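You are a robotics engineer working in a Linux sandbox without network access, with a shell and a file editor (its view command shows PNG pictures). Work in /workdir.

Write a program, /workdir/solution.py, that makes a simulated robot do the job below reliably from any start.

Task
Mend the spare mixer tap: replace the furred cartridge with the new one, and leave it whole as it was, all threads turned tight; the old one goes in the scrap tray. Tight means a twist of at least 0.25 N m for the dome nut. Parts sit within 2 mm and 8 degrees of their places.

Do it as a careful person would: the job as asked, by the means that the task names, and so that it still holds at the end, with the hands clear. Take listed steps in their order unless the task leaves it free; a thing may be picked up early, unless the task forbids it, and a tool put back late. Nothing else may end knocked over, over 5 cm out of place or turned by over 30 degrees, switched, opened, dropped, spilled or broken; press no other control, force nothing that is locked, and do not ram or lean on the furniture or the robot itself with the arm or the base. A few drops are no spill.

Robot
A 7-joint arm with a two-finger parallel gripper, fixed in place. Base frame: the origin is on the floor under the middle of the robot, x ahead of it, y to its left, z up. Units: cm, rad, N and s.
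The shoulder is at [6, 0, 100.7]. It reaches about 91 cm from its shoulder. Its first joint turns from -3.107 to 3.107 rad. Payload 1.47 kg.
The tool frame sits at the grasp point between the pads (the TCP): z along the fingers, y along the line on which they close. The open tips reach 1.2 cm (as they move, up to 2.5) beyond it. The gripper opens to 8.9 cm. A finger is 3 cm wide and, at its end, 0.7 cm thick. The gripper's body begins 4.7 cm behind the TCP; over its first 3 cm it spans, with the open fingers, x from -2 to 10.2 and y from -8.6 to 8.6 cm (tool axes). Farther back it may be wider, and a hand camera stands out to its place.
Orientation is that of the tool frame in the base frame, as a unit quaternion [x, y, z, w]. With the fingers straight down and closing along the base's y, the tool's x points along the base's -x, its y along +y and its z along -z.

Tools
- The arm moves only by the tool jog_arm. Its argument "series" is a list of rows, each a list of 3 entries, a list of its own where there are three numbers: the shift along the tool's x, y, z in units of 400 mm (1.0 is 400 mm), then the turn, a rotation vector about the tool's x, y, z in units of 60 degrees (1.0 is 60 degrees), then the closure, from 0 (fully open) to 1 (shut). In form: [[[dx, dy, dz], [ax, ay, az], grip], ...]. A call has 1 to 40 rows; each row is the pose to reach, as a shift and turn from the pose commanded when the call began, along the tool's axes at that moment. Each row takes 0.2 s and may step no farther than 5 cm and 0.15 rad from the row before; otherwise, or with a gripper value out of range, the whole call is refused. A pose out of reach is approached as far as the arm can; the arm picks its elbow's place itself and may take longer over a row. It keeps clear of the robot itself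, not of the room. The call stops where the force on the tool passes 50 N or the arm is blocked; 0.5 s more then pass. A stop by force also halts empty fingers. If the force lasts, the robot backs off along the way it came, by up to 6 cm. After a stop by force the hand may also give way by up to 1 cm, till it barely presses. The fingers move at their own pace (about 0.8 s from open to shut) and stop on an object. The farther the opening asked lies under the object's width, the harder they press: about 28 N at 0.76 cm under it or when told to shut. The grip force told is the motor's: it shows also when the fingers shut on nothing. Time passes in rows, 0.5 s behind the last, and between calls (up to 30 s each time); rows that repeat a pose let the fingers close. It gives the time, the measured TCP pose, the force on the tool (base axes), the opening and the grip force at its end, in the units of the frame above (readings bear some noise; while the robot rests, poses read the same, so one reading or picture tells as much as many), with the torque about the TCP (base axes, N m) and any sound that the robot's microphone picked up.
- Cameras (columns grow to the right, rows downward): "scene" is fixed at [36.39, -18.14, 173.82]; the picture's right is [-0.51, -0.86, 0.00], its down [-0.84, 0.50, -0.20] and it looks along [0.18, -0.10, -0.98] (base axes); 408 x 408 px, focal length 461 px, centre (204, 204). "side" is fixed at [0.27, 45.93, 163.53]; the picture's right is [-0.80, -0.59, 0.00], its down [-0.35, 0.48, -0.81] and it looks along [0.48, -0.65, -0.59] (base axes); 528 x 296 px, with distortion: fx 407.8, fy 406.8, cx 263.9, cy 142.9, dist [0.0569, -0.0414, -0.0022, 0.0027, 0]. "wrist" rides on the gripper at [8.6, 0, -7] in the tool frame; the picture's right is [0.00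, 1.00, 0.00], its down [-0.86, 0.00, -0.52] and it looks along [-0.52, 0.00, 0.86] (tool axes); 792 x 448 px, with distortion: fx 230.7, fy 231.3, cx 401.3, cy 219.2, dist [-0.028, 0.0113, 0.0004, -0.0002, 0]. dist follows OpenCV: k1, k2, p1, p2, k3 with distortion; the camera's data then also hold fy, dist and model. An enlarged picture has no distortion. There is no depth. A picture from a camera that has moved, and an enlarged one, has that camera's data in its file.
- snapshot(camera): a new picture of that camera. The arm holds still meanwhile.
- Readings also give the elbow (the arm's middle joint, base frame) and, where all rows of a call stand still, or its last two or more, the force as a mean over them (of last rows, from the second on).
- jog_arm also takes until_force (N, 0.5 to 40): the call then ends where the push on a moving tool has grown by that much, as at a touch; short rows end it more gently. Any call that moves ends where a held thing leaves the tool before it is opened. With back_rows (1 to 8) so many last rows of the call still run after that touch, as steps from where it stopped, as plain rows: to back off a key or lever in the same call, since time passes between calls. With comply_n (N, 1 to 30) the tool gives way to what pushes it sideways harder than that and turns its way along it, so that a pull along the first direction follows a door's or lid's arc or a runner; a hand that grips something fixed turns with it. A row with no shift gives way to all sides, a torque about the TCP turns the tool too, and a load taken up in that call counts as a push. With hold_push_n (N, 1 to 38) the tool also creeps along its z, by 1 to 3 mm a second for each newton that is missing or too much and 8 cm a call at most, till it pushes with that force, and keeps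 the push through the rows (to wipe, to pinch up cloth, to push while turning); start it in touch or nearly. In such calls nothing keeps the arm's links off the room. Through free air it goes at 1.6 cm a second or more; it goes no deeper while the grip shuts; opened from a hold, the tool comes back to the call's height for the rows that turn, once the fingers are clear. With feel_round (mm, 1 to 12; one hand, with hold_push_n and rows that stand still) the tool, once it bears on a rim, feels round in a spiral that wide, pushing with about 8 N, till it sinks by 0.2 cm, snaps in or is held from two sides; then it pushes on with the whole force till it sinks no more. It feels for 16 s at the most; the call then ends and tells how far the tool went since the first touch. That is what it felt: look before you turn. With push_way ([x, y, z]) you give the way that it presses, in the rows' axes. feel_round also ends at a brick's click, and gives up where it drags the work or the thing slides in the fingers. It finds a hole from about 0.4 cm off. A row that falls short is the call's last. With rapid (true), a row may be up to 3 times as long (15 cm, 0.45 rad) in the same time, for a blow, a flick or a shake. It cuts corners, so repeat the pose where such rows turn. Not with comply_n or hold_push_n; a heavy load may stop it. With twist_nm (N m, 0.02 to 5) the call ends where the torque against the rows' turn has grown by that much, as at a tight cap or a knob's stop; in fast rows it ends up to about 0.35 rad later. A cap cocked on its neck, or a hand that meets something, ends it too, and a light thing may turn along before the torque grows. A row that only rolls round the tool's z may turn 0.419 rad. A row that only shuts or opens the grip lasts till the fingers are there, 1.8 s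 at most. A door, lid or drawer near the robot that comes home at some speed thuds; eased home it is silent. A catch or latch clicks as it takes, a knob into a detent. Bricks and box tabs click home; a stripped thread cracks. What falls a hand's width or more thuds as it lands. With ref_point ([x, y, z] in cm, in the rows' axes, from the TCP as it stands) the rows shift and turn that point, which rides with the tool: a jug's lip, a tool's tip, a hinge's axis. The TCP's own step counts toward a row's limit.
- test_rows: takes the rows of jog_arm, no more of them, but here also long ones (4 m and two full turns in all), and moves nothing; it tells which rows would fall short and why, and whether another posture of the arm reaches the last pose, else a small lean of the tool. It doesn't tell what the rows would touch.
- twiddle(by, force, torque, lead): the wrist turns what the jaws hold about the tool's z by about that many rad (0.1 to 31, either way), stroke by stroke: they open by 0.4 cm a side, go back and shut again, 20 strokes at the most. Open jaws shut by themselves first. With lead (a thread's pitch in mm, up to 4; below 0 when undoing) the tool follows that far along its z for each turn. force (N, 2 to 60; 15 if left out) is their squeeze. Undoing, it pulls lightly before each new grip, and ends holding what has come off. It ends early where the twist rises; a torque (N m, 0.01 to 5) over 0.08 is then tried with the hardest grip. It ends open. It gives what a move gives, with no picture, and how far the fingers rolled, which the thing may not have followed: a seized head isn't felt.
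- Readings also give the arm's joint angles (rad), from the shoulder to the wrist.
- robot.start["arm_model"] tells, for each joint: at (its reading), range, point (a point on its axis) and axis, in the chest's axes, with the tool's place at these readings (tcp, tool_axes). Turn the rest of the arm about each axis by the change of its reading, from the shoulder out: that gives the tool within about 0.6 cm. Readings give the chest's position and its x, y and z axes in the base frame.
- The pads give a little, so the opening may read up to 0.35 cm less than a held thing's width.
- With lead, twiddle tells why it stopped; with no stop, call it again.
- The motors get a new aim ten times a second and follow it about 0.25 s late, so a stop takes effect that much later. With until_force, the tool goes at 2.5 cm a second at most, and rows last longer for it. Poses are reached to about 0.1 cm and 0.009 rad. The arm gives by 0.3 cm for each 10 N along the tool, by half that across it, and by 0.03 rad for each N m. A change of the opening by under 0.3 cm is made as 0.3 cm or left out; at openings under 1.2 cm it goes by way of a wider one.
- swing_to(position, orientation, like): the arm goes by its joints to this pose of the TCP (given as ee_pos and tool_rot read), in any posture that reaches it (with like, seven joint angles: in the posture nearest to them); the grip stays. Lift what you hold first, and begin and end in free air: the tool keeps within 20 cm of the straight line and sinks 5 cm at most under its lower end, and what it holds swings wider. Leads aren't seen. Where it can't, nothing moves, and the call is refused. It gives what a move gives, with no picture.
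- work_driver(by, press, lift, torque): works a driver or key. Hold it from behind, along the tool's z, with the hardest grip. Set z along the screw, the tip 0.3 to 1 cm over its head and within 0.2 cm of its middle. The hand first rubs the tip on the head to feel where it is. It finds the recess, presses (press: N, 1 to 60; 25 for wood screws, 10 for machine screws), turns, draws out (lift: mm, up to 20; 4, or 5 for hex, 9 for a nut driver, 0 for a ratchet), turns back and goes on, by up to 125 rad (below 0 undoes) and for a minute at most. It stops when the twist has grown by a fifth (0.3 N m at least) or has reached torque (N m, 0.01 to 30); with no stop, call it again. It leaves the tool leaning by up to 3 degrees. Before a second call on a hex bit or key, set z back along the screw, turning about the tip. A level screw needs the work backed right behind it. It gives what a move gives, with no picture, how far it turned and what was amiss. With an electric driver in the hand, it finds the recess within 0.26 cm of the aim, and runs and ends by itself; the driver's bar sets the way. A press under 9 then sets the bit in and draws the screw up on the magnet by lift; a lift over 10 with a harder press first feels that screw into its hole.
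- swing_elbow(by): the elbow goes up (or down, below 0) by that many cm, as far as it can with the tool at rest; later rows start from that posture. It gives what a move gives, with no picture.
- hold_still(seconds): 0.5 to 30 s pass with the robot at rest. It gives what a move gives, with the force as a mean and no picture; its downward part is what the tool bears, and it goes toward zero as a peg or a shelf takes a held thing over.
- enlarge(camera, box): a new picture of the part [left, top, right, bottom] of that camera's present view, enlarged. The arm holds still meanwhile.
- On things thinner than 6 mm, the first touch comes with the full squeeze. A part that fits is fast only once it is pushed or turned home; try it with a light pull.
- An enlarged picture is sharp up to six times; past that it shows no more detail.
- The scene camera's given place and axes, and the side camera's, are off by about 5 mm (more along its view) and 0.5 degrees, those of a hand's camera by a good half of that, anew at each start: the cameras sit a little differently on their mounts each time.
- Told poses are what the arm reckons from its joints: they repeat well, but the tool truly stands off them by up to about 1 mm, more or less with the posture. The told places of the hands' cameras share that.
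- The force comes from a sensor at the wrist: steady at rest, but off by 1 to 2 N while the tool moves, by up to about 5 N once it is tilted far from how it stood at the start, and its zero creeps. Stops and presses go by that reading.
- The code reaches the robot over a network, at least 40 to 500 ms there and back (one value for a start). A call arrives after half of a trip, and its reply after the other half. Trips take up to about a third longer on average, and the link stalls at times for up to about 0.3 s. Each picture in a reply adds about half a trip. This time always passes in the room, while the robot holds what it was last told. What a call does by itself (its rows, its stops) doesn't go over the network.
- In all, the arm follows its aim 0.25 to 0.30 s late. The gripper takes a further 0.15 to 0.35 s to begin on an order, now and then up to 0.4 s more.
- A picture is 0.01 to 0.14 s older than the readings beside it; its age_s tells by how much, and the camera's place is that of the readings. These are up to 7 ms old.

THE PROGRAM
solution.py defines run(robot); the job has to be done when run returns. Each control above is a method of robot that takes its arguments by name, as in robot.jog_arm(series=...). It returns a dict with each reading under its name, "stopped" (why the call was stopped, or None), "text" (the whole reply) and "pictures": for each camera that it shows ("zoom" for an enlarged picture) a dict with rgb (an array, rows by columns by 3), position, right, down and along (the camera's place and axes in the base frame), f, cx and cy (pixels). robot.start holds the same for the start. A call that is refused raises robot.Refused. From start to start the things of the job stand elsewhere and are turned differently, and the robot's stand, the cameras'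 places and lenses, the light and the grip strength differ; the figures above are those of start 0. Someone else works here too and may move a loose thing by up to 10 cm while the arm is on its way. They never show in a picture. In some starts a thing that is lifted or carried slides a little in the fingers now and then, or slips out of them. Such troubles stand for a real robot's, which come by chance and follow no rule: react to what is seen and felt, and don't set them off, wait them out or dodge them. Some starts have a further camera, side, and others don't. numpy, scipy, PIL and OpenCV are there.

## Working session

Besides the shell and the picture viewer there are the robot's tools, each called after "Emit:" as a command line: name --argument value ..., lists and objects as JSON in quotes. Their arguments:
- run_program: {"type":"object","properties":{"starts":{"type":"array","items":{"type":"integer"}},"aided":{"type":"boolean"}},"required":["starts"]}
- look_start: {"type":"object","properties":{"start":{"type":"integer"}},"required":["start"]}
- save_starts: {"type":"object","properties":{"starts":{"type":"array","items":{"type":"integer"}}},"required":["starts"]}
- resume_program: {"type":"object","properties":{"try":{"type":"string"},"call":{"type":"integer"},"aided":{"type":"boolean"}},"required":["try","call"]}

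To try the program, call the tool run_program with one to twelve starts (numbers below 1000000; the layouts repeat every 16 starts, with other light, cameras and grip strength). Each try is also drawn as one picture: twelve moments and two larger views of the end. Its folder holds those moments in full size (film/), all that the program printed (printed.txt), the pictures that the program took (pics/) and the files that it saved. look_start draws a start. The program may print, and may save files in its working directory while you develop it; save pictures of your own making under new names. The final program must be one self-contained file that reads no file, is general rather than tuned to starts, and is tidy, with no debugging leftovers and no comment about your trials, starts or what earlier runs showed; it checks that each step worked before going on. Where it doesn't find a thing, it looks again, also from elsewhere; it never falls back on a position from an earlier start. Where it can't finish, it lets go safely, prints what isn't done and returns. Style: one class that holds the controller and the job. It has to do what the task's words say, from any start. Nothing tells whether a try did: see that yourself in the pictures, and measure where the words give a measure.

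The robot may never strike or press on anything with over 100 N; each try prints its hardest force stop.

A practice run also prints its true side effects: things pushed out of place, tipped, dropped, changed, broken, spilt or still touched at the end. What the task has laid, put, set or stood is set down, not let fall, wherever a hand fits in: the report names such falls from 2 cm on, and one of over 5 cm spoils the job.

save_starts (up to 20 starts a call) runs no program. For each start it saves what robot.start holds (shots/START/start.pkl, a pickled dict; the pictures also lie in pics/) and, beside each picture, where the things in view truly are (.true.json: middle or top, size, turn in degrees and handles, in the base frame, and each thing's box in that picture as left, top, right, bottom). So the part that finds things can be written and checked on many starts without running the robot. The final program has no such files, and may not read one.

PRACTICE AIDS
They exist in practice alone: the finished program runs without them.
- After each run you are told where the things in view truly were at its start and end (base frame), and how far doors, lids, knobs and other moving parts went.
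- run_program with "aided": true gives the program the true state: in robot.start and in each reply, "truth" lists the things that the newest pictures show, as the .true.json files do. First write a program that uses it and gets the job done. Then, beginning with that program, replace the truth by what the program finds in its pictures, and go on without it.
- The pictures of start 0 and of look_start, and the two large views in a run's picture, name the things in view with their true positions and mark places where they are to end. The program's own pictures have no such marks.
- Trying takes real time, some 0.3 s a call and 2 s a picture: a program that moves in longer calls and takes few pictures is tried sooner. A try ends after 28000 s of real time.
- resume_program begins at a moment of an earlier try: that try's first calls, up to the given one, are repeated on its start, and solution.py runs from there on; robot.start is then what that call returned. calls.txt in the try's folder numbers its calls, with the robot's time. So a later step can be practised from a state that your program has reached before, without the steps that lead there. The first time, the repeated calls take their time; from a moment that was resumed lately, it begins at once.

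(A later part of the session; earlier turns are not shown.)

```bash
cd /workdir && sed -n 420,800p solution.py
```

```text
def find_board(view):
    """The middle of the wooden board, its distance judged by its size; or None."""
    eye = eye_of(view)
    for pixels in blobs(view, "wood", 150, bridge=9):
        middle, long, short, _ = rectangle(on_level(view, pixels, eye[2] - 50))
        point = eye + (middle - eye) * 24.6 / (long + short)
        if long < 1.6 * short and 50 < point[2] < 100 and np.hypot(*point[:2]) < 100:
            return point
    return None


def find_dots(view, z):
    """Pixels of the lever's red and blue dots, which lie at about height z; or None."""
    def dots(colour):
        for pixels in blobs(view, colour, 6):
            _, long, short, _ = rectangle(on_level(view, pixels, z))
            if 0.3 < short and long < 0.9:
                yield pixels.mean(0)

    for pair in itertools.product(dots("red"), dots("blue")):
        if 0.55 < np.linalg.norm(np.subtract(*on_level(view, pair, z))) < 1.05:
            return np.array(pair)
    return None


def seen_edges(view, solids, place, gap):
    """The edge points of a model that are in sight, with their pixels and normals in the picture."""
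    eye = apply(inverse(place), eye_of(view))
    points, ways = outline(solids, eye, gap)
    keep = ~hidden(solids, points, eye) & in_sight(view, apply(place, points))
    points, ahead = apply(place, points[keep]), apply(place, points[keep] + 0.01 * ways[keep])
    pixels = project(view, points)
    along = project(view, ahead) - pixels
    return points, pixels, along[:, ::-1] * (-1, 1) / (np.linalg.norm(along, axis=1, keepdims=True) + 1e-9)


def edge_field(view, blur):
    """Strength and doubled direction of the picture's edges, spread over blur pixels."""
    blur = round(blur, 0)
    if blur not in view["fields"]:
        gx, gy = (cv2.Sobel(view["soft"], cv2.CV_32F, i, 1 - i, scale=1 / 8) for i in (1, 0))
        field = np.stack([(gx * gx - gy * gy).sum(-1), 2 * (gx * gy).sum(-1)], -1)
        field /= (gx * gx + gy * gy).sum(-1, keepdims=True) + 6
        field = cv2.GaussianBlur(field, (0, 0), blur + 0.3) * np.float32(np.hypot(blur / 2, 1))
        field[[0, -1]] = field[:, [0, -1]] = 0
        view["fields"][blur] = field
    return view["fields"][blur]


def agreement(views, solids, place, shifts=np.zeros((1, 3)), blur=0.0, gap=0.25):
    """How well the pictures' edges agree with the model's, for each shift of it: up to about 1."""
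    total, count = np.zeros(len(shifts)), 0
    for view in views:
        points, _, normals = seen_edges(view, solids, place, gap)
        if len(points):
            field = edge_field(view, blur * scale_at(view, place[:3, 3]))
            doubled = np.c_[normals[:, 0] ** 2 - normals[:, 1] ** 2, 2 * normals[:, 0] * normals[:, 1]]
            total += np.tanh((sample(field, project(view, points + shifts[:, None])) * doubled).sum(-1)).sum(1)
            count += len(points)
    return total / (count + 1.25 / gap)


def search(views, solids, places, shifts, blur, gap=0.25):
    """The (score, pose) of the best shift of each of the places, best first."""
    found = []
    for place in places:
        scores = agreement(views, solids, place, shifts, blur, gap)
        found.append((scores.max(), spun(place, 0, shifts[scores.argmax()])))
    return sorted(found, key=lambda entry: -entry[0])


def nearest_edges(view, pixels, normals, reach):
    """Offset in pixels and strength of the likeliest edge of the picture along each normal."""
    steps = np.arange(-int(reach) - 2, int(reach) + 3)
    across = np.array([-2.0, 0.0, 2.0])[:, None] * (normals[:, ::-1] * (-1, 1))[:, None, None]
    strip = sample(view["soft"], pixels[:, None, None] + steps[:, None, None] * normals[:, None, None] + across).mean(2)
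    slope = np.linalg.norm(strip[:, 2:] - strip[:, :-2], axis=-1) / 2
    before, middle, after = slope[:, :-2], slope[:, 1:-1], slope[:, 2:]
    peaks = middle * ((middle >= before) & (middle > after))
    best = (np.sqrt(np.minimum(peaks, 12)) * np.exp(-(steps[2:-2] / reach) ** 2)).argmax(1)
    a, b, c = (values[np.arange(len(best)), best] for values in (before, peaks, after))
    return steps[2:-2][best] + np.clip(0.5 * (a - c) / np.minimum(a - 2 * b + c, -1e-6), -0.5, 0.5), b


def fit(views, solids, place, slack, frame=None, reach=0.2, gap=0.12):
    """Refine the pose of a model on the pictures' edges.

    slack gives the expected errors of shift and turn in frame (the model's own if
    left out). Six more entries refine the cameras' common mounting too, in the views.
    """
    frame, slack = place if frame is None else frame, np.array(slack, float)
    start, cameras, change = place, [view["camera"] for view in views], np.zeros(len(slack))

    def placed(values):
        return frame @ pose(values[:3], values[3:6]) @ inverse(frame) @ start

    def mounted(camera, values):
        return camera @ pose(values[6:9], values[9:]) if len(values) > 6 else camera

    for share in (1, 0.7, 0.5, 0.35, 0.25, 0.2):
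        slopes, offsets, spreads = [], [], []
        for view, camera in zip(views, cameras):
            points, pixels, normals = seen_edges(view, solids, place, gap)
            if len(points) < 5:
                continue
            window = max(2.5, share * reach * scale_at(view, points.mean(0)))
            offset, strength = nearest_edges(view, pixels, normals, window)
            moved = [project(view, apply(placed(values) @ inverse(place), points), mounted(camera, values))
                     for values in change + np.diag(slack) * 0.01]
            clear = strength > 1.2
            slopes.append((((np.array(moved) - pixels) * normals).sum(-1).T * 100)[clear])
            offsets.append(offset[clear])
            spreads.append(np.full(clear.sum(), window / 3.5))
        if not slopes:
            break
        slope, offset, spread = np.vstack(slopes), np.concatenate(offsets), np.concatenate(spreads)
        step = np.zeros(len(slack))
        for _ in range(8):
            weight = 0.2 / (spread ** 2 + (slope @ step - offset) ** 2)
            step = np.linalg.solve(slope.T @ (slope * weight[:, None]) + np.eye(len(slack)),
                                   slope.T @ (weight * offset) - change / slack)
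        change += step * slack
        place = placed(change)
        for view, camera in zip(views, cameras):
            view["camera"] = mounted(camera, change)
    return place


def lug_sign(views, place):
    """How clearly the new cartridge's pale lug shows on its blue flank; below zero if the flank is seen bare."""
    flanks = [spun(place, aside) for aside in (0, -0.4, 0.4)]
    points = [apply(flank, grid(span(0.12, 0.12), (-1.75,), (2.1, 2.3, 2.5, 2.7))) for flank in flanks]
    total, weight = 0, 0.1
    for view in views:
        ray = eye_of(view) - points[0][0]
        facing = -place[:3, 1] @ ray / np.linalg.norm(ray)
        if facing > 0.08 and in_sight(view, points[0]).all():
            blues = [np.median(sample(view["blue"] - view["red"], project(view, some))) for some in points]
            total += facing * (0.65 - blues[0] / max(*blues, 0.4))
            weight += facing
    return total / weight


def fit_dots(sightings, place, mounting, free_height):
    """The lever's pose and the camera's mounting that best explain (view, pixels of the dots)."""
    slack = np.array([9, 9, 9 if free_height else 1e-3, 9, 0.3, 0.3, 0.3, 0.006, 0.006, 0.006])

    def unpack(values):
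        return spun(place, values[3], values[:3]), mounting @ pose(values[4:7], values[7:])

    def misses(values):
        lever, mount = unpack(values)
        return np.concatenate([(project(view, apply(lever, DOTS), view["told"] @ mount) - pixels).ravel()
                               / scale_at(view, lever[:3, 3]) / 0.02 for view, pixels in sightings] + [values / slack])

    return unpack(least_squares(misses, np.zeros(10), loss="soft_l1", x_scale=np.minimum(slack, 0.3)).x)


class TapRepair:
    """Moves the arm, keeps track of the parts and does the job. What goes wrong raises RuntimeError."""

    def __init__(self, robot):
        self.robot = robot
        self.state = robot.start
        self.arm = {key: np.array(value, float) for key, value in robot.start["arm_model"].items()}
        self.chest = np.array(robot.start["chest position"])
        self.shoulder = self.chest + self.arm["point"][1]
        self.aim = self.tool()          # the pose that the arm was last told
        self.closure = 0.0
        self.sounds = ""
        self.lens = as_view(robot.start["pictures"]["wrist"])
        self.camera_in_tool = inverse(self.tool()) @ self.lens["told"]
        self.mounting = np.eye(4)       # how the wrist camera truly sits against its told pose
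        self.tap = self.card = self.tray = None
        self.free = self.inland = None  # maps round the tap: distance to what is not bare table, and to its edge
        self.places = {}                # pose of each part that is not in hand, where it is known
        self.missing = {}               # for the others, a point near which they were last
        self.fitted = []                # the parts that sit in the tap, lowest first
        self.misfits = set()            # those of them that have to come off again
        self.screwed = 0.0              # how far the nut has been turned since it was put on
        self.held = None
        self.in_hand = None             # the held part's pose in the tool frame
        self.width = 0.0                # and its width between the fingers

    # The arm

    def tool(self):
        return pose(self.state["ee_pos"], Rotation.from_quat(self.state["tool_rot"]).as_rotvec())

    def force(self):
        return np.array(self.state.get("mean force", self.state["ft_force"]))

    def bearing(self, point):
        return np.arctan2(point[1] - self.shoulder[1], point[0] - self.shoulder[0])

    def roll(self, tool):
        return (yaw_of(tool) - self.bearing(tool[:3, 3])) % (2 * PI)

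    def hand_at(self, point, roll):
        return pointing_down(point, self.bearing(point) + roll)

    def links(self, angles):
        """A point on each joint's axis, the axes and the tool's pose, at these joint angles."""
        move, points, axes = pose(self.chest), [], []
        for point, axis, turn in zip(self.arm["point"], self.arm["axis"], angles - self.arm["at"]):
            points.append(apply(move, point))
            axes.append(move[:3, :3] @ axis)
            move = move @ pose(point, axis * turn) @ pose(-point)
        tool = pose(self.arm["tcp"])
        tool[:3, :3] = self.arm["tool_axes"].T
        return np.array(points), np.array(axes), move @ tool

    def posture(self, tool):
        """Joint angles for this pose with the elbow up, well within their ranges; or None."""
        roll = self.roll(tool)
        if not ROLL_LIMITS[0] - 0.05 < roll < ROLL_LIMITS[1] + 0.05:
            return None
        angles = np.array([self.bearing(tool[:3, 3]), 0.4, 0, 1.7, 0, 1.1, PI - roll])
        for _ in range(30):
            points, axes, reached = self.links(angles)
            miss = np.r_[tool[:3, 3] - reached[:3, 3], 20 * turn_of(tool @ inverse(reached))]
            if np.linalg.norm(miss) < 0.1:
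                spare = np.minimum(angles - self.arm["range"][:, 0], self.arm["range"][:, 1] - angles)
                return angles if spare.min() > 0.2 and angles[3] > 0.55 and angles[5] > 0.3 else None
            rates = np.c_[np.cross(axes, reached[:3, 3] - points), 20 * axes]
            rates[2] = 0
            step = np.linalg.solve(rates @ rates.T + 2 * np.eye(7), rates @ miss)
            angles += step / max(1, np.abs(step).max() / 0.4)
        return None

    def vantage(self, point, roll):
        """The hand pointing down at point, drawn in toward the shoulder as far as its reach demands."""
        out = np.subtract(point, self.shoulder) * (1, 1, 0)
        for radius in np.arange(max(np.linalg.norm(out), 32), 30, -0.7):
            tool = self.hand_at(point + out * (radius / np.linalg.norm(out) - 1), np.clip(roll, *ROLL_LIMITS))
            if self.posture(tool) is not None:
                return tool
        raise RuntimeError("the arm does not reach that far")

    # Moving

    def rows(self, poses):
        steps = [inverse(self.aim) @ each for each in poses]
        return [[(step[:3, 3] / 40).tolist(), (turn_of(step) * 3 / PI).tolist(), self.closure] for step in steps]

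    def send(self, poses, **options):
        """Go through the poses; tells whether a stop that the options ask for came."""
        for first in range(0, len(poses), 40):
            some = poses[first:first + 40]
            self.state = self.robot.jog_arm(series=self.rows(some), **options)
            self.sounds += str(self.state.get("heard", ""))
            stopped = self.state["stopped"]
            self.aim = self.tool() if stopped else some[-1]
            if self.held and ("left the tool" in str(stopped) or self.state["grip_width"] < 0.5):
                name = self.held
                self.release()
                self.lose(name)
                raise RuntimeError(f"the {name} slipped out of the fingers")
            if self.held and self.state["grip_width"] < self.width - 0.6:
                raise RuntimeError(f"the {self.held} slipped in the fingers")
            if stopped and not options:
                raise RuntimeError(f"the arm was stopped: {stopped}")
            if stopped:
                return True
        return False

    def path(self, target, step, swing=0.32):
        """Poses on the straight way to target, rolling the way round that the last joint allows."""
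        roll = self.roll(self.aim)
        roll += 2 * PI * round((PI - self.state["joint angles"][6] - roll) / (2 * PI))
        turn = self.roll(target) - roll + self.bearing(target[:3, 3]) - self.bearing(self.aim[:3, 3])
        return between(self.aim, target, turn, step, swing)

    def follow(self, poses, **options):
        """As send, and make sure that the arm got there."""
        if self.send(poses, **options):
            return True
        miss = inverse(self.tool()) @ self.aim
        if np.linalg.norm(miss[:3, 3]) > 1.5 or np.linalg.norm(turn_of(miss)) > 0.1:
            self.aim = self.tool()
            raise RuntimeError("the arm fell short of a pose")
        return False

    def go(self, target, step=2.0, swing=0.32, rest=0, **options):
        """Move straight to target in steps of that size, then stay for rest rows."""
        return self.follow(self.path(target, step, swing) + [target] * rest, **options)

    def settle(self, target):
        """Move to target in free air and take out what the arm misses it by."""
        for _ in range(3):
            self.go(target, step=1.2, rest=1)
            miss = inverse(self.tool()) @ target
            self.aim = self.tool()
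            if np.linalg.norm(miss[:3, 3]) < 0.07 and np.linalg.norm(turn_of(miss)) < 0.007:
                break

    def swing(self, target):
        """Go by the joints to target, high over everything, and come there with the elbow up."""
        self.state = self.robot.swing_to(position=target[:3, 3].tolist(), like=self.posture(target).tolist(),
                                         orientation=Rotation.from_matrix(target[:3, :3]).as_quat().tolist())
        self.aim = self.tool()
        if self.state["stopped"]:
            raise RuntimeError(f"the arm was stopped: {self.state['stopped']}")

    def way_to(self, target):
        """Poses that lead to target, with the hand and what it holds no higher than they must be."""
        level = min(self.aim[2, 3], target[2, 3])
        way = [raised(tool, level - tool[2, 3]) for tool in [self.aim] + self.path(target, 1.2, 0.14)]
        obstacles, heights = self.obstacles(), []
        margin = 1.15 if self.held else np.clip(clearance(self.moving(target), obstacles) - 0.05, 0.3, 1.15)
        for tool in way:
            height = max(0, self.tap[2, 3] + (3 if self.held else 8) - skin(self.moving(tool))[:, 2].min())
            while height < 35 and (lack := margin - clearance(self.moving(raised(tool, height)), obstacles)) > 0:
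                height += max(lack, 0.4)
            heights.append(height)
        heights = np.array([self.aim[2, 3] - level, *heights, target[2, 3] - level])
        heights = np.minimum(np.maximum.accumulate(heights), np.maximum.accumulate(heights[::-1])[::-1])
        corners = [self.aim] + [raised(tool, heights[i:i + 3].max()) for i, tool in enumerate(way)] + [target]
        return [tool for a, b in zip(corners, corners[1:]) if not np.allclose(a, b, atol=1e-3)
                for tool in between(a, b, wrapped(yaw_of(b) - yaw_of(a)), 1.4, 0.145)] + [target] * 2

    def can_follow(self, poses):
        some = poses[::-1][::len(poses) // 40 + 1][::-1]
        return "would fall short" not in self.robot.test_rows(series=self.rows(some))

    def rise(self):
        """Lift the empty hand to the cruising height, or as near to it as the arm reaches."""
        height = self.tap[2, 3] + CRUISE - self.aim[2, 3]
        if height > 0.7:
            self.send(between(self.aim, raised(self.aim, height), 0, 2.0, 0.1))
            self.aim = self.tool()
        if self.aim[2, 3] < self.tap[2, 3] + CRUISE - 9:
            raise RuntimeError("the arm does not rise")

    def travel(self, target):
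        """Bring the hand to target: low down with a part in it, else from above."""
        near = np.hypot(*(target - self.aim)[:2, 3]) < 4 and abs(self.state["joint angles"][2]) < 0.7
        way = self.way_to(target) if self.held or near else None
        if not self.held and not (near and self.can_follow(way)):
            self.rise()
            self.swing(self.vantage((*target[:2, 3], self.tap[2, 3] + CRUISE), self.roll(target)))
            way = self.way_to(target)
        self.follow(way)

    def grip(self, opening):
        self.closure = float(np.clip(1 - opening / FULL_OPENING, 0, 1))
        self.send([self.aim] * 2)

    def close_on(self, name, width):
        """Shut the fingers on a part that lies between them."""
        self.grip(0)
        if abs(self.state["grip_width"] - width) > 0.45:
            self.grip(max(width, self.state["grip_width"]) + 1.2)
            self.lose(name)
            raise RuntimeError(f"the fingers missed the {name}")
        self.held, self.width = name, self.state["grip_width"]
        self.in_hand = inverse(self.tool()) @ self.places.pop(name)

    def release(self, extra=1.5):
        name, self.held = self.held, None
        self.places[name] = self.tool() @ self.in_hand
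        self.grip(self.width + extra)

    def touch_lever(self, lever):
        """Come down on the lever's hub with shut fingers; gives the height of the lever's foot."""
        top = self.hand_at(lever[:3, 3] + (HUB_TOP + tip_reach(0)) * UP, self.roll(self.aim))
        self.settle(raised(top, 1.6))
        if not self.go(raised(top, -1.6), step=0.12, until_force=3):
            raise RuntimeError("the lever is not where it was seen")
        return self.tool()[2, 3] - tip_reach(0) - HUB_TOP

    # Knowing the room

    def seat(self, name):
        return raised(self.tap, PARTS[name]["seat"])

    def middle(self, name):
        return apply(self.places[name], PARTS[name]["middle"])

    def obstacles(self, but=None):
        things = [(BODY, self.tap), (CARD, self.card), (TRAY, self.tray)]
```

```bash
cd /workdir && cat mont.py | head -30; ls runs/024_start28106/pics | grep png | tr '\n' ' '; echo; awk 'NR>=95 && NR<=135' runs/024_start28106/calls.txt | cut -c1-110
```

```text
import sys,cv2,numpy as np
# usage: mont.py out cols scale flip files...
out,cols,sc,flip=sys.argv[1],int(sys.argv[2]),float(sys.argv[3]),int(sys.argv[4])
ims=[]
for f in sys.argv[5:]:
    i=cv2.imread(f)
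    if flip&1: i=i[::-1,::-1].copy()
    if flip&2: w=i.shape[1]; i=i[:,w//2-224:w//2+224].copy()
    i=cv2.resize(i,None,fx=sc,fy=sc,interpolation=cv2.INTER_AREA if sc<1 else cv2.INTER_CUBIC)
    cv2.putText(i,'/'.join(f.split('/')[-2:])[:-4],(3,12),0,0.4,(0,255,255),1); ims.append(i)
H=max(i.shape[0] for i in ims);W=max(i.shape[1] for i in ims)
rows=-(-len(ims)//cols); m=np.zeros((rows*H,cols*W,3),np.uint8)
for k,i in enumerate(ims): m[k//cols*H:k//cols*H+i.shape[0],k%cols*W:k%cols*W+i.shape[1]]=i
cv2.imwrite(out,m)
000_scene.png 000_side.png 000_wrist.png 002_wrist.png 004_zoom.png 005_wrist.png 008_zoom.png 009_wrist.png 011_zoom.png 012_wrist.png 014_zoom.png 015_wrist.png 026_zoom.png 029_zoom.png 031_zoom.png 033_zoom.png 046_zoom.png 047_wrist.png 051_zoom.png 057_zoom.png 105_zoom.png 106_wrist.png 110_zoom.png 116_zoom.png 121_wrist.png 136_zoom.png 140_zoom.png 145_zoom.png 151_wrist.png 156_zoom.png 159_zoom.png 163_zoom.png 171_zoom.png 175_zoom.png 181_zoom.png 187_zoom.png 193_zoom.png 198_zoom.png 206_zoom.png 245_zoom.png 250_zoom.png 259_zoom.png 264_zoom.png 269_zoom.png 270_zoom.png 299_zoom.png 
95 175.1 s swing_to
96 176.4 s jog_arm
97 178.2 s jog_arm
98 178.3 s snapshot
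99 180.2 s jog_arm
100 182.4 s swing_to
101 186.2 s jog_arm
102 187.2 s jog_arm
103 188.2 s jog_arm
104 189.3 s jog_arm
105 192.3 s jog_arm
106 193.3 s jog_arm
107 194.3 s jog_arm
108 195.3 s jog_arm
109 196.9 s jog_arm
110 200.0 s jog_arm
111 200.0 s enlarge
112 210.3 s jog_arm
113 211.7 s jog_arm
114 211.8 s enlarge
115 214.2 s jog_arm
116 217.3 s jog_arm
117 218.9 s jog_arm
118 221.1 s jog_arm
119 221.2 s enlarge
120 223.7 s jog_arm
121 225.5 s swing_to
122 226.8 s jog_arm
123 228.9 s jog_arm
124 229.0 s snapshot
125 230.7 s jog_arm
126 233.1 s swing_to
127 239.5 s jog_arm
128 239.6 s enlarge
129 240.2 s test_rows
130 243.7 s jog_arm
131 243.7 s enlarge
132 246.3 s jog_arm
133 246.4 s test_rows
134 248.2 s jog_arm
135 248.3 s enlarge
```

```bash
cd /workdir && sed -n 800,1180p solution.py
```

```text
        things = [(BODY, self.tap), (CARD, self.card), (TRAY, self.tray)]
        things += [(PARTS[name]["bulk"], place) for name, place in self.places.items() if name != but]
        return [thing for thing in things if thing[1] is not None]

    def moving(self, tool):
        """The hand at tool, with what it holds."""
        things = [(hand_solids(round(self.state["grip_width"], 1)), tool)]
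        return things + [(PARTS[self.held]["bulk"], tool @ self.in_hand)] if self.held else things

    def room(self, tool, opening, but=None):
        """The hand's least distance from the things about, at tool and on its way there; below zero if out of reach."""
        back, obstacles = tool @ pose((0, 0, -4)), self.obstacles(but)
        angles = self.posture(tool)
        if angles is None or self.posture(raised(back, 2)) is None:
            return -1.0
        forearm = np.linspace(*self.links(angles)[0][[3, 5]], 6)
        if min(distance(forearm, obstacles), forearm[:, 2].min() - self.tap[2, 3]) < 6.5:
            return -1.0
        way = (tool, tool @ pose((0, 0, -2)), back, raised(back, 3), raised(back, 7))
        return clearance([(hand_solids(round(opening, 1)), each) for each in way], obstacles)

    def cells(self, points):
        """Where points lie on the maps."""
        return tuple(np.clip(apply(inverse(self.tap), points)[:, :2].round().astype(int) + MAP_HALF, 0, 2 * MAP_HALF).T)

    def lose(self, name):
        """Take note that a part is not where it was thought to be."""
        if name in self.places:
            self.missing[name] = self.middle(name)
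            del self.places[name]
        if name in self.fitted[-1:]:
            self.fitted.pop()
        self.misfits.discard(name)

    # Looking

    def look(self, point=None, half=4.0, of=None):
        """A wrist picture, or an enlarged one that takes in half centimetres round point."""
        if point is None:
            picture = self.robot.snapshot(camera="wrist")["pictures"]["wrist"]
        else:
            self.lens["camera"] = self.tool() @ self.camera_in_tool @ self.mounting
            size = self.lens["size"]
            radius = np.minimum(max(half * scale_at(self.lens, point), 37) * size / size[1], size / 2)
            middle = np.clip(project(self.lens, point), radius, size - radius)
            corners = np.r_[middle - radius, middle + radius].round().astype(int).tolist()
            picture = self.robot.enlarge(camera="wrist", box=corners)["pictures"]["zoom"]
        view = as_view(picture)
        view["camera"] = view["told"] @ self.mounting
        (hand, tool), *held = self.moving(self.tool())
        view["covers"] = [(hand[:5], tool)] + (held if of != self.held else [])
        if of and of != self.held and of not in self.fitted:
            view["covers"] += self.obstacles(but=of)
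        return view

    def rolls(self):
        """Four ways for the camera to face, the nearest first."""
        return np.array([1, 3, 5, 7] if self.roll(self.aim) < PI else [7, 5, 3, 1]) * PI / 4

    def round_trip(self, point, half, name):
        """Take the camera round a part at point, as low as there is room; gives a view from each side."""
        self.grip(6.0)
        for roll in self.rolls():
            tools = [self.vantage(point + height * UP, roll) for height in (8, 11.5, 15, 19, 23)
                     if height == 8 or point[2] + height <= self.tap[2, 3] + CRUISE]
            self.travel(next((tool for tool in tools if self.room(tool, 6.0, name) > 1.5), tools[-1]))
            yield self.look(point, half, of=name)

    def find_tap(self):
        """The foot of the tap's board, from the first pictures or by looking about."""
        pictures = self.robot.start["pictures"]
        guesses = [find_board(as_view(pictures[name])) for name in ("wrist", "scene", "side") if name in pictures]
        guesses += [self.shoulder + (55 * np.cos(a), 55 * np.sin(a), 0) for a in (0, -0.8, 0.8, -1.6, 1.6)]
        height = max(self.aim[2, 3], self.shoulder[2] + 8)
        for guess in (guess for guess in guesses if guess is not None):
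            self.swing(self.vantage((*guess[:2], height), self.rolls()[0]))
            board = find_board(self.look())
            if board is not None:
                return board - 1.5 * UP
        raise LookupError("the tap was not found")

    def survey(self):
        """Measure the tap, the camera's mounting and what stands about."""
        hub = self.find_tap() + (PARTS["lever"]["seat"] + HUB_TOP) * UP
        wide, sightings = [], []

        def sight(height, roll, half):
            self.go(self.vantage(hub + height * UP, roll), rest=2)
            view = self.look(hub, half)
            dots = find_dots(view, hub[2])
            if dots is not None:
                sightings.append((view, dots))

        for roll in self.rolls():
            sight(13, roll, 6.0)
            wide.append(self.look())
        if len(sightings) < 2:
            raise LookupError("the lever was not seen on the tap")
        red, blue = on_level(*sightings[0], hub[2])
        lever = pose(hub - HUB_TOP * UP, np.arctan2(*(blue - red)[1::-1]) * UP - PI / 2 * UP)
        lever = fit_dots(sightings, lever, self.mounting, free_height=True)[0]
        self.grip(0)
        lever[2, 3] = self.touch_lever(lever)
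        hub = lever[:3, 3] + HUB_TOP * UP
        self.go(raised(self.aim, 2))
        self.grip(FULL_OPENING)
        for roll in self.rolls():
            sight(3.5, roll, 4.5)
        lever, self.mounting = fit_dots(sightings, lever, self.mounting, free_height=False)
        views = wide + [view for view, _ in sightings]
        for view in views:
            view["camera"] = view["told"] @ self.mounting
        whole = [BOARD] + lifted(NUT, PARTS["nut"]["seat"]) + lifted(LEVER, PARTS["lever"]["seat"])
        slack = [0.1, 0.1, 1e-3, 1e-4, 1e-4, 0.05] + [0.1] * 3 + [0.004] * 3
        tap = fit(views, whole, raised(lever, -PARTS["lever"]["seat"]), slack, gap=0.2)
        if agreement(views, whole, tap)[0] < LIKELY:
            raise RuntimeError("the tap was not made out")
        self.tap, self.mounting = tap, inverse(views[0]["told"]) @ views[0]["camera"]
        self.fitted = ["old cartridge", "nut", "lever"]
        self.places = {name: self.seat(name) for name in self.fitted}
        for view in wide:
            view["covers"] += self.obstacles()
        self.find_card(wide)
        self.map_table(wide)
        for view in wide:
            self.notice(view)

    def find_card(self, views):
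        """The instruction card, which leans back behind the tap."""
        behind = self.tap @ pose((0, 18, 0))
        shifts = grid(span(22, 1), span(16, 1), (0,)) @ self.tap[:3, :3].T
        score, card = search(views, CARD_PRINT, [spun(behind, a) for a in span(0.75, 0.05)], shifts, 0.5, gap=2.0)[0]
        if score > 0.15:
            self.card = fit(views, CARD_PRINT, card, [1, 1, 1e-3, 1e-4, 1e-4, 0.05], reach=1.0, gap=1.0)

    def map_points(self, height):
        return apply(self.tap, grid(span(MAP_HALF, 1), span(MAP_HALF, 1), (height,)))

    def map_table(self, views):
        """Find where bare table top shows, and from that the table's outline."""
        points = self.map_points(0)
        bare = np.zeros(len(points), bool)
        for view in views:
            red, blue, light = (sample(view[key], project(view, points)) for key in ("red", "blue", "light"))
            bare |= in_sight(view, points) & (np.hypot(red, blue) < 0.16) & (light > 0.55)
        bare = bare.reshape(2 * MAP_HALF + 1, -1).astype(np.uint8)
        labels = cv2.connectedComponents(cv2.morphologyEx(bare, cv2.MORPH_OPEN, np.ones((3, 3), np.uint8)))[1]
        top = cv2.findNonZero((labels == np.bincount(labels[labels > 0]).argmax()).astype(np.uint8))
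        table = cv2.fillConvexPoly(np.zeros_like(bare), cv2.convexHull(top), 1)
        self.free, self.inland = (cv2.distanceTransform(mask, cv2.DIST_L2, 5) for mask in (bare, table))

    def notice(self, view):
        """Take note of where a wide picture shows the tray and the new cartridge; gives the names of those seen."""
        seen, table, name = [], self.tap[2, 3], "new cartridge"
        view = dict(view, covers=view["covers"] + [(CARD, self.card)] * (self.card is not None)
                    + [(PARTS["lever"]["bulk"], place) for key, place in self.places.items() if key == "lever"])
        for pixels in blobs(view, "red", 300, bridge=5):
            middle, long, short, direction = rectangle(on_level(view, pixels, table + 2.2))
            if abs(long - 12) < 1.2 and abs(short - 9.6) < 1.2:
                self.tray = pose(middle - 2.2 * UP, direction * UP)
                seen.append("tray")
                break
        for pixels in blobs(view, "blue", 20, bridge=3) if name not in self.fitted + [self.held] else ():
            point = on_level(view, pixels.mean(0), table + 2.4)
            near = np.linalg.norm(point[0] - self.tap[:3, 3]) < MAP_HALF
            if near and 2.5 < len(pixels) / scale_at(view, point[0]) ** 2 < 25 and in_sight(view, point)[0]:
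                if name not in self.places or np.linalg.norm(self.middle(name) - point[0]) > 2.5:
                    self.places[name] = pose(point[0] - 2.4 * UP)
                seen.append(name)
                break
        return seen

    def overviews(self, near):
        """Wide pictures in fours: from over the points near, then from round the tap."""
        for point in [*near, *apply(self.tap, [(0, -8, 0), (-20, -5, 0), (22, -5, 0)])]:
            for roll in self.rolls():
                self.travel(self.vantage((*point[:2], self.tap[2, 3] + CRUISE), roll))
                if self.closure:
                    self.grip(FULL_OPENING)
                yield self.look()

    def find_tray(self):
        views = self.overviews([] if self.tray is None else [self.tray[:3, 3]])
        if not any("tray" in self.notice(view) for view in views):
            raise LookupError("the scrap tray was not found")

    def measure(self, name, within):
        """Fit a part within some centimetres of its known place; gives how far off it was, or None if it is gone."""
        solids, known = PARTS[name]["edges"], self.places[name]
        view = self.look(self.middle(name), 3.8 + within, of=name)
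        shifts = grid(span(within, 0.1), span(within, 0.1), (0,))
        place = search([view], solids, [spun(known, a) for a in span(0.08, 0.08)], shifts, 0.06)[0][1]
        place = fit([view], solids, place, [0.2, 0.2, 0.05, 1e-3, 1e-3, 0.1], frame=pose(place[:3, 3]))
        score = agreement([view], solids, place)[0]
        if score < LIKELY:
            return None
        self.places[name] = place
        return np.linalg.norm(place[:3, 3] - known[:3, 3])

    def check_hold(self):
        """See how the held part sits in the fingers; gives how far it has moved there."""
        part, tool = PARTS[self.held], self.tool()
        solids, known = part["edges"], tool @ self.in_hand
        view = self.look(apply(known, part["middle"]), 4.4, of=self.held)
        pads = tool @ pose((0, 0, 1.6))
        places = [pads @ pose(turn=(0, a, 0)) @ inverse(pads) @ known for a in span(0.42, 0.06)]
        shifts = grid(span(0.8, 0.08), span(0.08, 0.08), span(1.2, 0.08)) @ tool[:3, :3].T
        slid = search([view], solids, places, shifts, 0.05)[0][1]
        places = [slid @ pose(turn=a * UP) for a in span(0 if part["round"] else 0.24, 0.02)]
        slid = search([view], solids, places, grid(span(0.16, 0.08), span(0.16, 0.08), (0,)), 0.03)[0][1]
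        fits = [fit([view], solids, guess, [0.2, 0.05, 0.2, 0.01, 0.08, 0.05], frame=pads) for guess in (known, slid)]
        scores = [agreement([view], solids, each)[0] for each in fits]
        place = fits[int(scores[1] > scores[0] + 0.02)]
        if max(scores) < 0.2:
            raise RuntimeError(f"the {self.held} does not sit well in the fingers")
        self.in_hand = inverse(tool) @ place
        corners = part["bulk"][0]["skin"]
        return np.linalg.norm(apply(place, corners) - apply(known, corners), axis=1).max()

    def study_cartridge(self):
        """Find the exact place of the new cartridge, which stands upright, and the side that its lug is on."""
        name = "new cartridge"
        place, views = pose(self.places[name][:3, 3]), []
        for view in self.round_trip(self.middle(name), 5.0, name):
            views.append(view)
            if len(views) == 1:
                place = search(views, CARTRIDGE[:1], [place], grid(span(2, 0.1), span(2, 0.1), (0,)), 0.08)[0][1]
            place = fit(views, CARTRIDGE[:1], place, [0.2, 0.2, 0.02, 1e-3, 1e-3, 1e-3])
            turns = [spun(place, a) for a in np.arange(24) * PI / 48]
            place = search(views, [STEM], turns, np.zeros((1, 3)), 0.02, gap=0.06)[0][1]
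            place = fit(views, CARTRIDGE[:2], place, [0.1, 0.1, 0.02, 1e-3, 1e-3, 0.1], reach=0.1)
            score = agreement(views[-1:], CARTRIDGE[:2], place)[0]
            beside = [dict(view, covers=view["covers"] + [(CARTRIDGE[:1], place)]) for view in views]
            quarters = [spun(place, k * PI / 2) for k in range(4)]
            lugs = np.array([agreement(beside, [LUG], each, blur=0.02, gap=0.04)[0] + 0.5 * lug_sign(views, each)
                             for each in quarters])
            best, second = np.argsort(-lugs)[:2]
            if score < LIKELY:
                self.lose(name)
                raise RuntimeError("the new cartridge does not stand where it was seen")
            self.places[name] = fit(views, CARTRIDGE, quarters[best], [0.1, 0.1, 0.02, 1e-3, 1e-3, 0.05], reach=0.1)
            if len(views) > 1 and lugs[best] - lugs[second] > (0.3 if len(views) < 4 else 0.1):
                return
        raise RuntimeError("the new cartridge's lug was not seen")

    def oddities(self, views, near):
        """Points on the table at which the pictures show something that is not known, the likeliest first."""
        points, sums = self.map_points(1.5), 0
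        for view in views:
            mask, pixels = uncovered(view, view["covers"] + self.obstacles()), project(view, points)
            inside = ((pixels > 3) & (pixels < view["size"] - 4)).all(-1) & (self.inland.ravel() > 2.5)
            sharp = cv2.GaussianBlur(sharpness(view) * mask, (0, 0), 2)
            sums = sums + np.c_[sample(sharp, pixels), sample(mask, pixels)] * inside[:, None]
        sharp, seen = cv2.GaussianBlur(sums.reshape(*self.inland.shape, 2), (0, 0), 2).reshape(-1, 2).T
        busy = sharp / (seen + 1) / (1 + np.linalg.norm((points - near)[:, :2], axis=1) / 25)
        while busy.max() > 0.04:
            around = np.linalg.norm(points - points[busy.argmax()], axis=1) < 9
            yield points[around & (busy > 0.4 * busy.max())].mean(0) - 1.5 * UP
            busy[around] = 0

    def examine(self, name, foot, rests, heights):
        """Look from all sides for a part that lies near foot, up to those heights over it; tells whether it does."""
        part = PARTS[name]
        solids, middle = part["shape"], np.array(part["middle"])
        views = list(self.round_trip(foot + 2.5 * UP, 8.5, name))
        guesses = []
        for up in rests:
            turns = (0,) if part["round"] and abs(up[2]) > 0.99 else span(PI, PI / 18)[1:]
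            places = [pose(foot, turn * UP) @ resting(name, up) for turn in turns]
            guesses += search(views, solids, places, grid(span(3.9, 0.3), span(3.9, 0.3), heights), 0.25, gap=0.5)[:3]
        found = []
        for _, place in sorted(guesses, key=lambda guess: -guess[0])[:4]:
            centre = pose(apply(place, middle))
            leans = [centre @ pose(turn=turn) @ inverse(centre) @ place
                     for turn in grid(span(0.2, 0.2), span(0.2, 0.2), span(0.08, 0.08))]
            shifts = grid(span(0.5, 0.25), span(0.5, 0.25), span(0.75, 0.25))
            for guess in (place, search(views, solids, leans, shifts, 0.12, gap=0.4)[0][1]):
                for reach in (0.6, 0.25):
                    guess = fit(views, solids, guess, [0.4] * 3 + [0.15] * 3, frame=centre, reach=reach, gap=0.2)
                found.append((agreement(views, solids, guess)[0], guess))
        score, place = max(found, key=lambda entry: entry[0])
        body = apply(place, 0.8 * part["bulk"][0]["skin"])
        blue = np.mean([sample(view["blue"] - view["red"], project(view, body)) > 0.42 for view in views])
        sunk = self.tap[2, 3] - apply(place, part["rim"])[:, 2].min()
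        if score < SURE or sunk > 0.4 or (blue > 0.15) != (name == "new cartridge"):
            return False
        self.places[name] = place
        if np.hypot(*(place - self.tap)[:2, 3]) < 3 and place[2, 3] > self.tap[2, 3] + 6:
            self.fitted.append(name)
            self.misfits.add(name)
        return True

    def spots(self, name, last):
        """Points on the table near which a part may lie that was last known at last."""
        overviews = self.overviews([last])
        while views := list(itertools.islice(overviews, 4)):
            if name in [seen for view in views for seen in self.notice(view)]:
                yield self.places.pop(name)[:3, 3]
            yield from itertools.islice(self.oddities(views, last), 2)
        nooks = [(self.tap, grid((-5, 5), (-5, 5), (0,))), (self.tray, grid((-2, 2), (0,), (0,))),
                 (self.card, grid(span(21, 7), (-2.5,), (0,)))]
        points = np.vstack([apply(place, some) for place, some in nooks if place is not None])
        yield from sorted(points, key=lambda point: np.linalg.norm(point - last))

    def locate(self, name):
        """Find a part whose place is not known: on the tap, on the table, on the board or in the tray."""
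        part, last, tried = PARTS[name], self.missing.get(name, self.tap[:3, 3]), []
        if np.hypot(*(last - self.tap[:3, 3])[:2]) < 6 and last[2] > self.tap[2, 3] + part["seat"]:
            foot = apply(self.seat(name), (part["middle"][0], 0, 0))
            leans = [(np.sin(angle), 0, np.cos(angle)) for angle in (0, 0.35, 0.7, 1.05)]
            if self.examine(name, foot, leans, np.arange(0, part["over"], 0.6)):
                return
        for foot in self.spots(name, last):
            if all(np.linalg.norm(foot - other) > 3 for other in tried):
                tried.append(foot)
                near_board = np.linalg.norm(foot - self.tap[:3, 3]) < 12
                if self.examine(name, foot, part["rests"], (0, 0.75, 1.5) if near_board else (0.1,)):
                    return
        raise LookupError(f"the {name} was not found")

    # Handling parts

    def upright_hold(self, name):
        """The hand's pose in the part's frame that serves best where the part is and at the tap; or None."""
        part, place, options = PARTS[name], self.places[name], []
        for heading in np.arange(24) * PI / 12 if part["round"] else (PI, 0):
            hold = pointing_down(part["grip"] * UP, heading)
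            room = self.room(place @ hold, part["width"] + 1.8, name)
            liking = {"lever": -np.cos(heading), "new cartridge": np.sin(heading)}.get(name)
            if liking is None:
                liking = -abs(self.roll(place @ hold) - self.roll(self.aim)) / PI
            elif self.posture(raised(self.seat(name) @ hold, part["over"] + 1)) is None:
                continue
            if room > 0.15:
                options.append((min(room, 2.0) + 0.3 * liking, hold))
        return max(options, key=lambda option: option[0])[1] if options else None

    def leaning_holds(self, name, place):
        """Ways (liking, hold, width) for the hand to grip a part at place without touching it elsewhere."""
        part, up = PARTS[name], place[2, :3]
        body = [(part["bulk"], pose())]
        for line, point, width in (hold for hold in part["holds"] if abs(up @ hold[0]) < 0.45):
            down = np.cross(line, np.cross(line, up))
            frame = pose(point)
            frame[:3, :3] = np.c_[np.cross(line, down), line, down] / (np.linalg.norm(down), 1, np.linalg.norm(down))
            hand = hand_solids(round(width + 1.2, 1))
            off_centre = np.linalg.norm(np.subtract(point, part["holds"][0][1]))
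            for pitch, bite in grid(span(1.05, 0.15), (1.2, 0.9, 0.6, 0.3)):
                hold = frame @ pose(turn=(0, pitch, 0)) @ pose((0, 0, bite - tip_reach(width)))
                if not clears_table(raised(place @ hold, -self.tap[2, 3]), width):
                    continue
                if (clearance([(hand[2:], hold)], body) > 0.3
                        and clearance([(hand[:2], hold @ pose((0, 0, -z))) for z in (0, 2)], body) > 0.1):
                    yield bite - abs(up @ line) - 0.4 * off_centre, hold, width

    def regrips(self, name, known):
        """Ways (hold, width, up) to take a part at known and rest it with up pointing up; the most upright first."""
        part = PARTS[name]
        angles = np.arctan2(known[2, 1], known[2, 0]) + np.arange(24) * PI / 12 if part["round"] else (0,)
        holds = [(spin, *way) for spin in (pose(turn=angle * UP) for angle in angles)
                 for way in self.leaning_holds(name, known @ spin)]
        for stage in part["stages"] + [None]:
            options = []
            for spin, liking, hold, width in holds:
                for up in stage or [(known @ spin)[2, :3]]:
                    ends = resting(name, up) @ hold, known @ spin @ hold
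                    lean = max(PI - tilt_of(tool) for tool in ends)
                    if lean < 1.15 and clears_table(ends[0], width):
                        options.append((lean - liking, spin @ hold, width, apply(spin, up)))
            yield from (option[1:] for option in sorted(options, key=lambda option: option[0]))

    def shift(self, name):
        """Move a part that lies badly to a free place or, if the fingers cannot get at it, a part beside it."""
        gaps = {other: np.linalg.norm(self.middle(other) - self.middle(name)) for other in self.places
                if other == name or other not in self.fitted + ["old cartridge"]}
        for other in sorted(gaps, key=gaps.get):
            for hold, width, up in self.regrips(other, self.places[other]) if gaps[other] < 13 else ():
                if self.room(self.places[other] @ hold, width + 1.2, other) > 0.15:
                    self.take(other, hold, width, extra=1.2)
                    self.draw_out()
                    return self.park(up)
```

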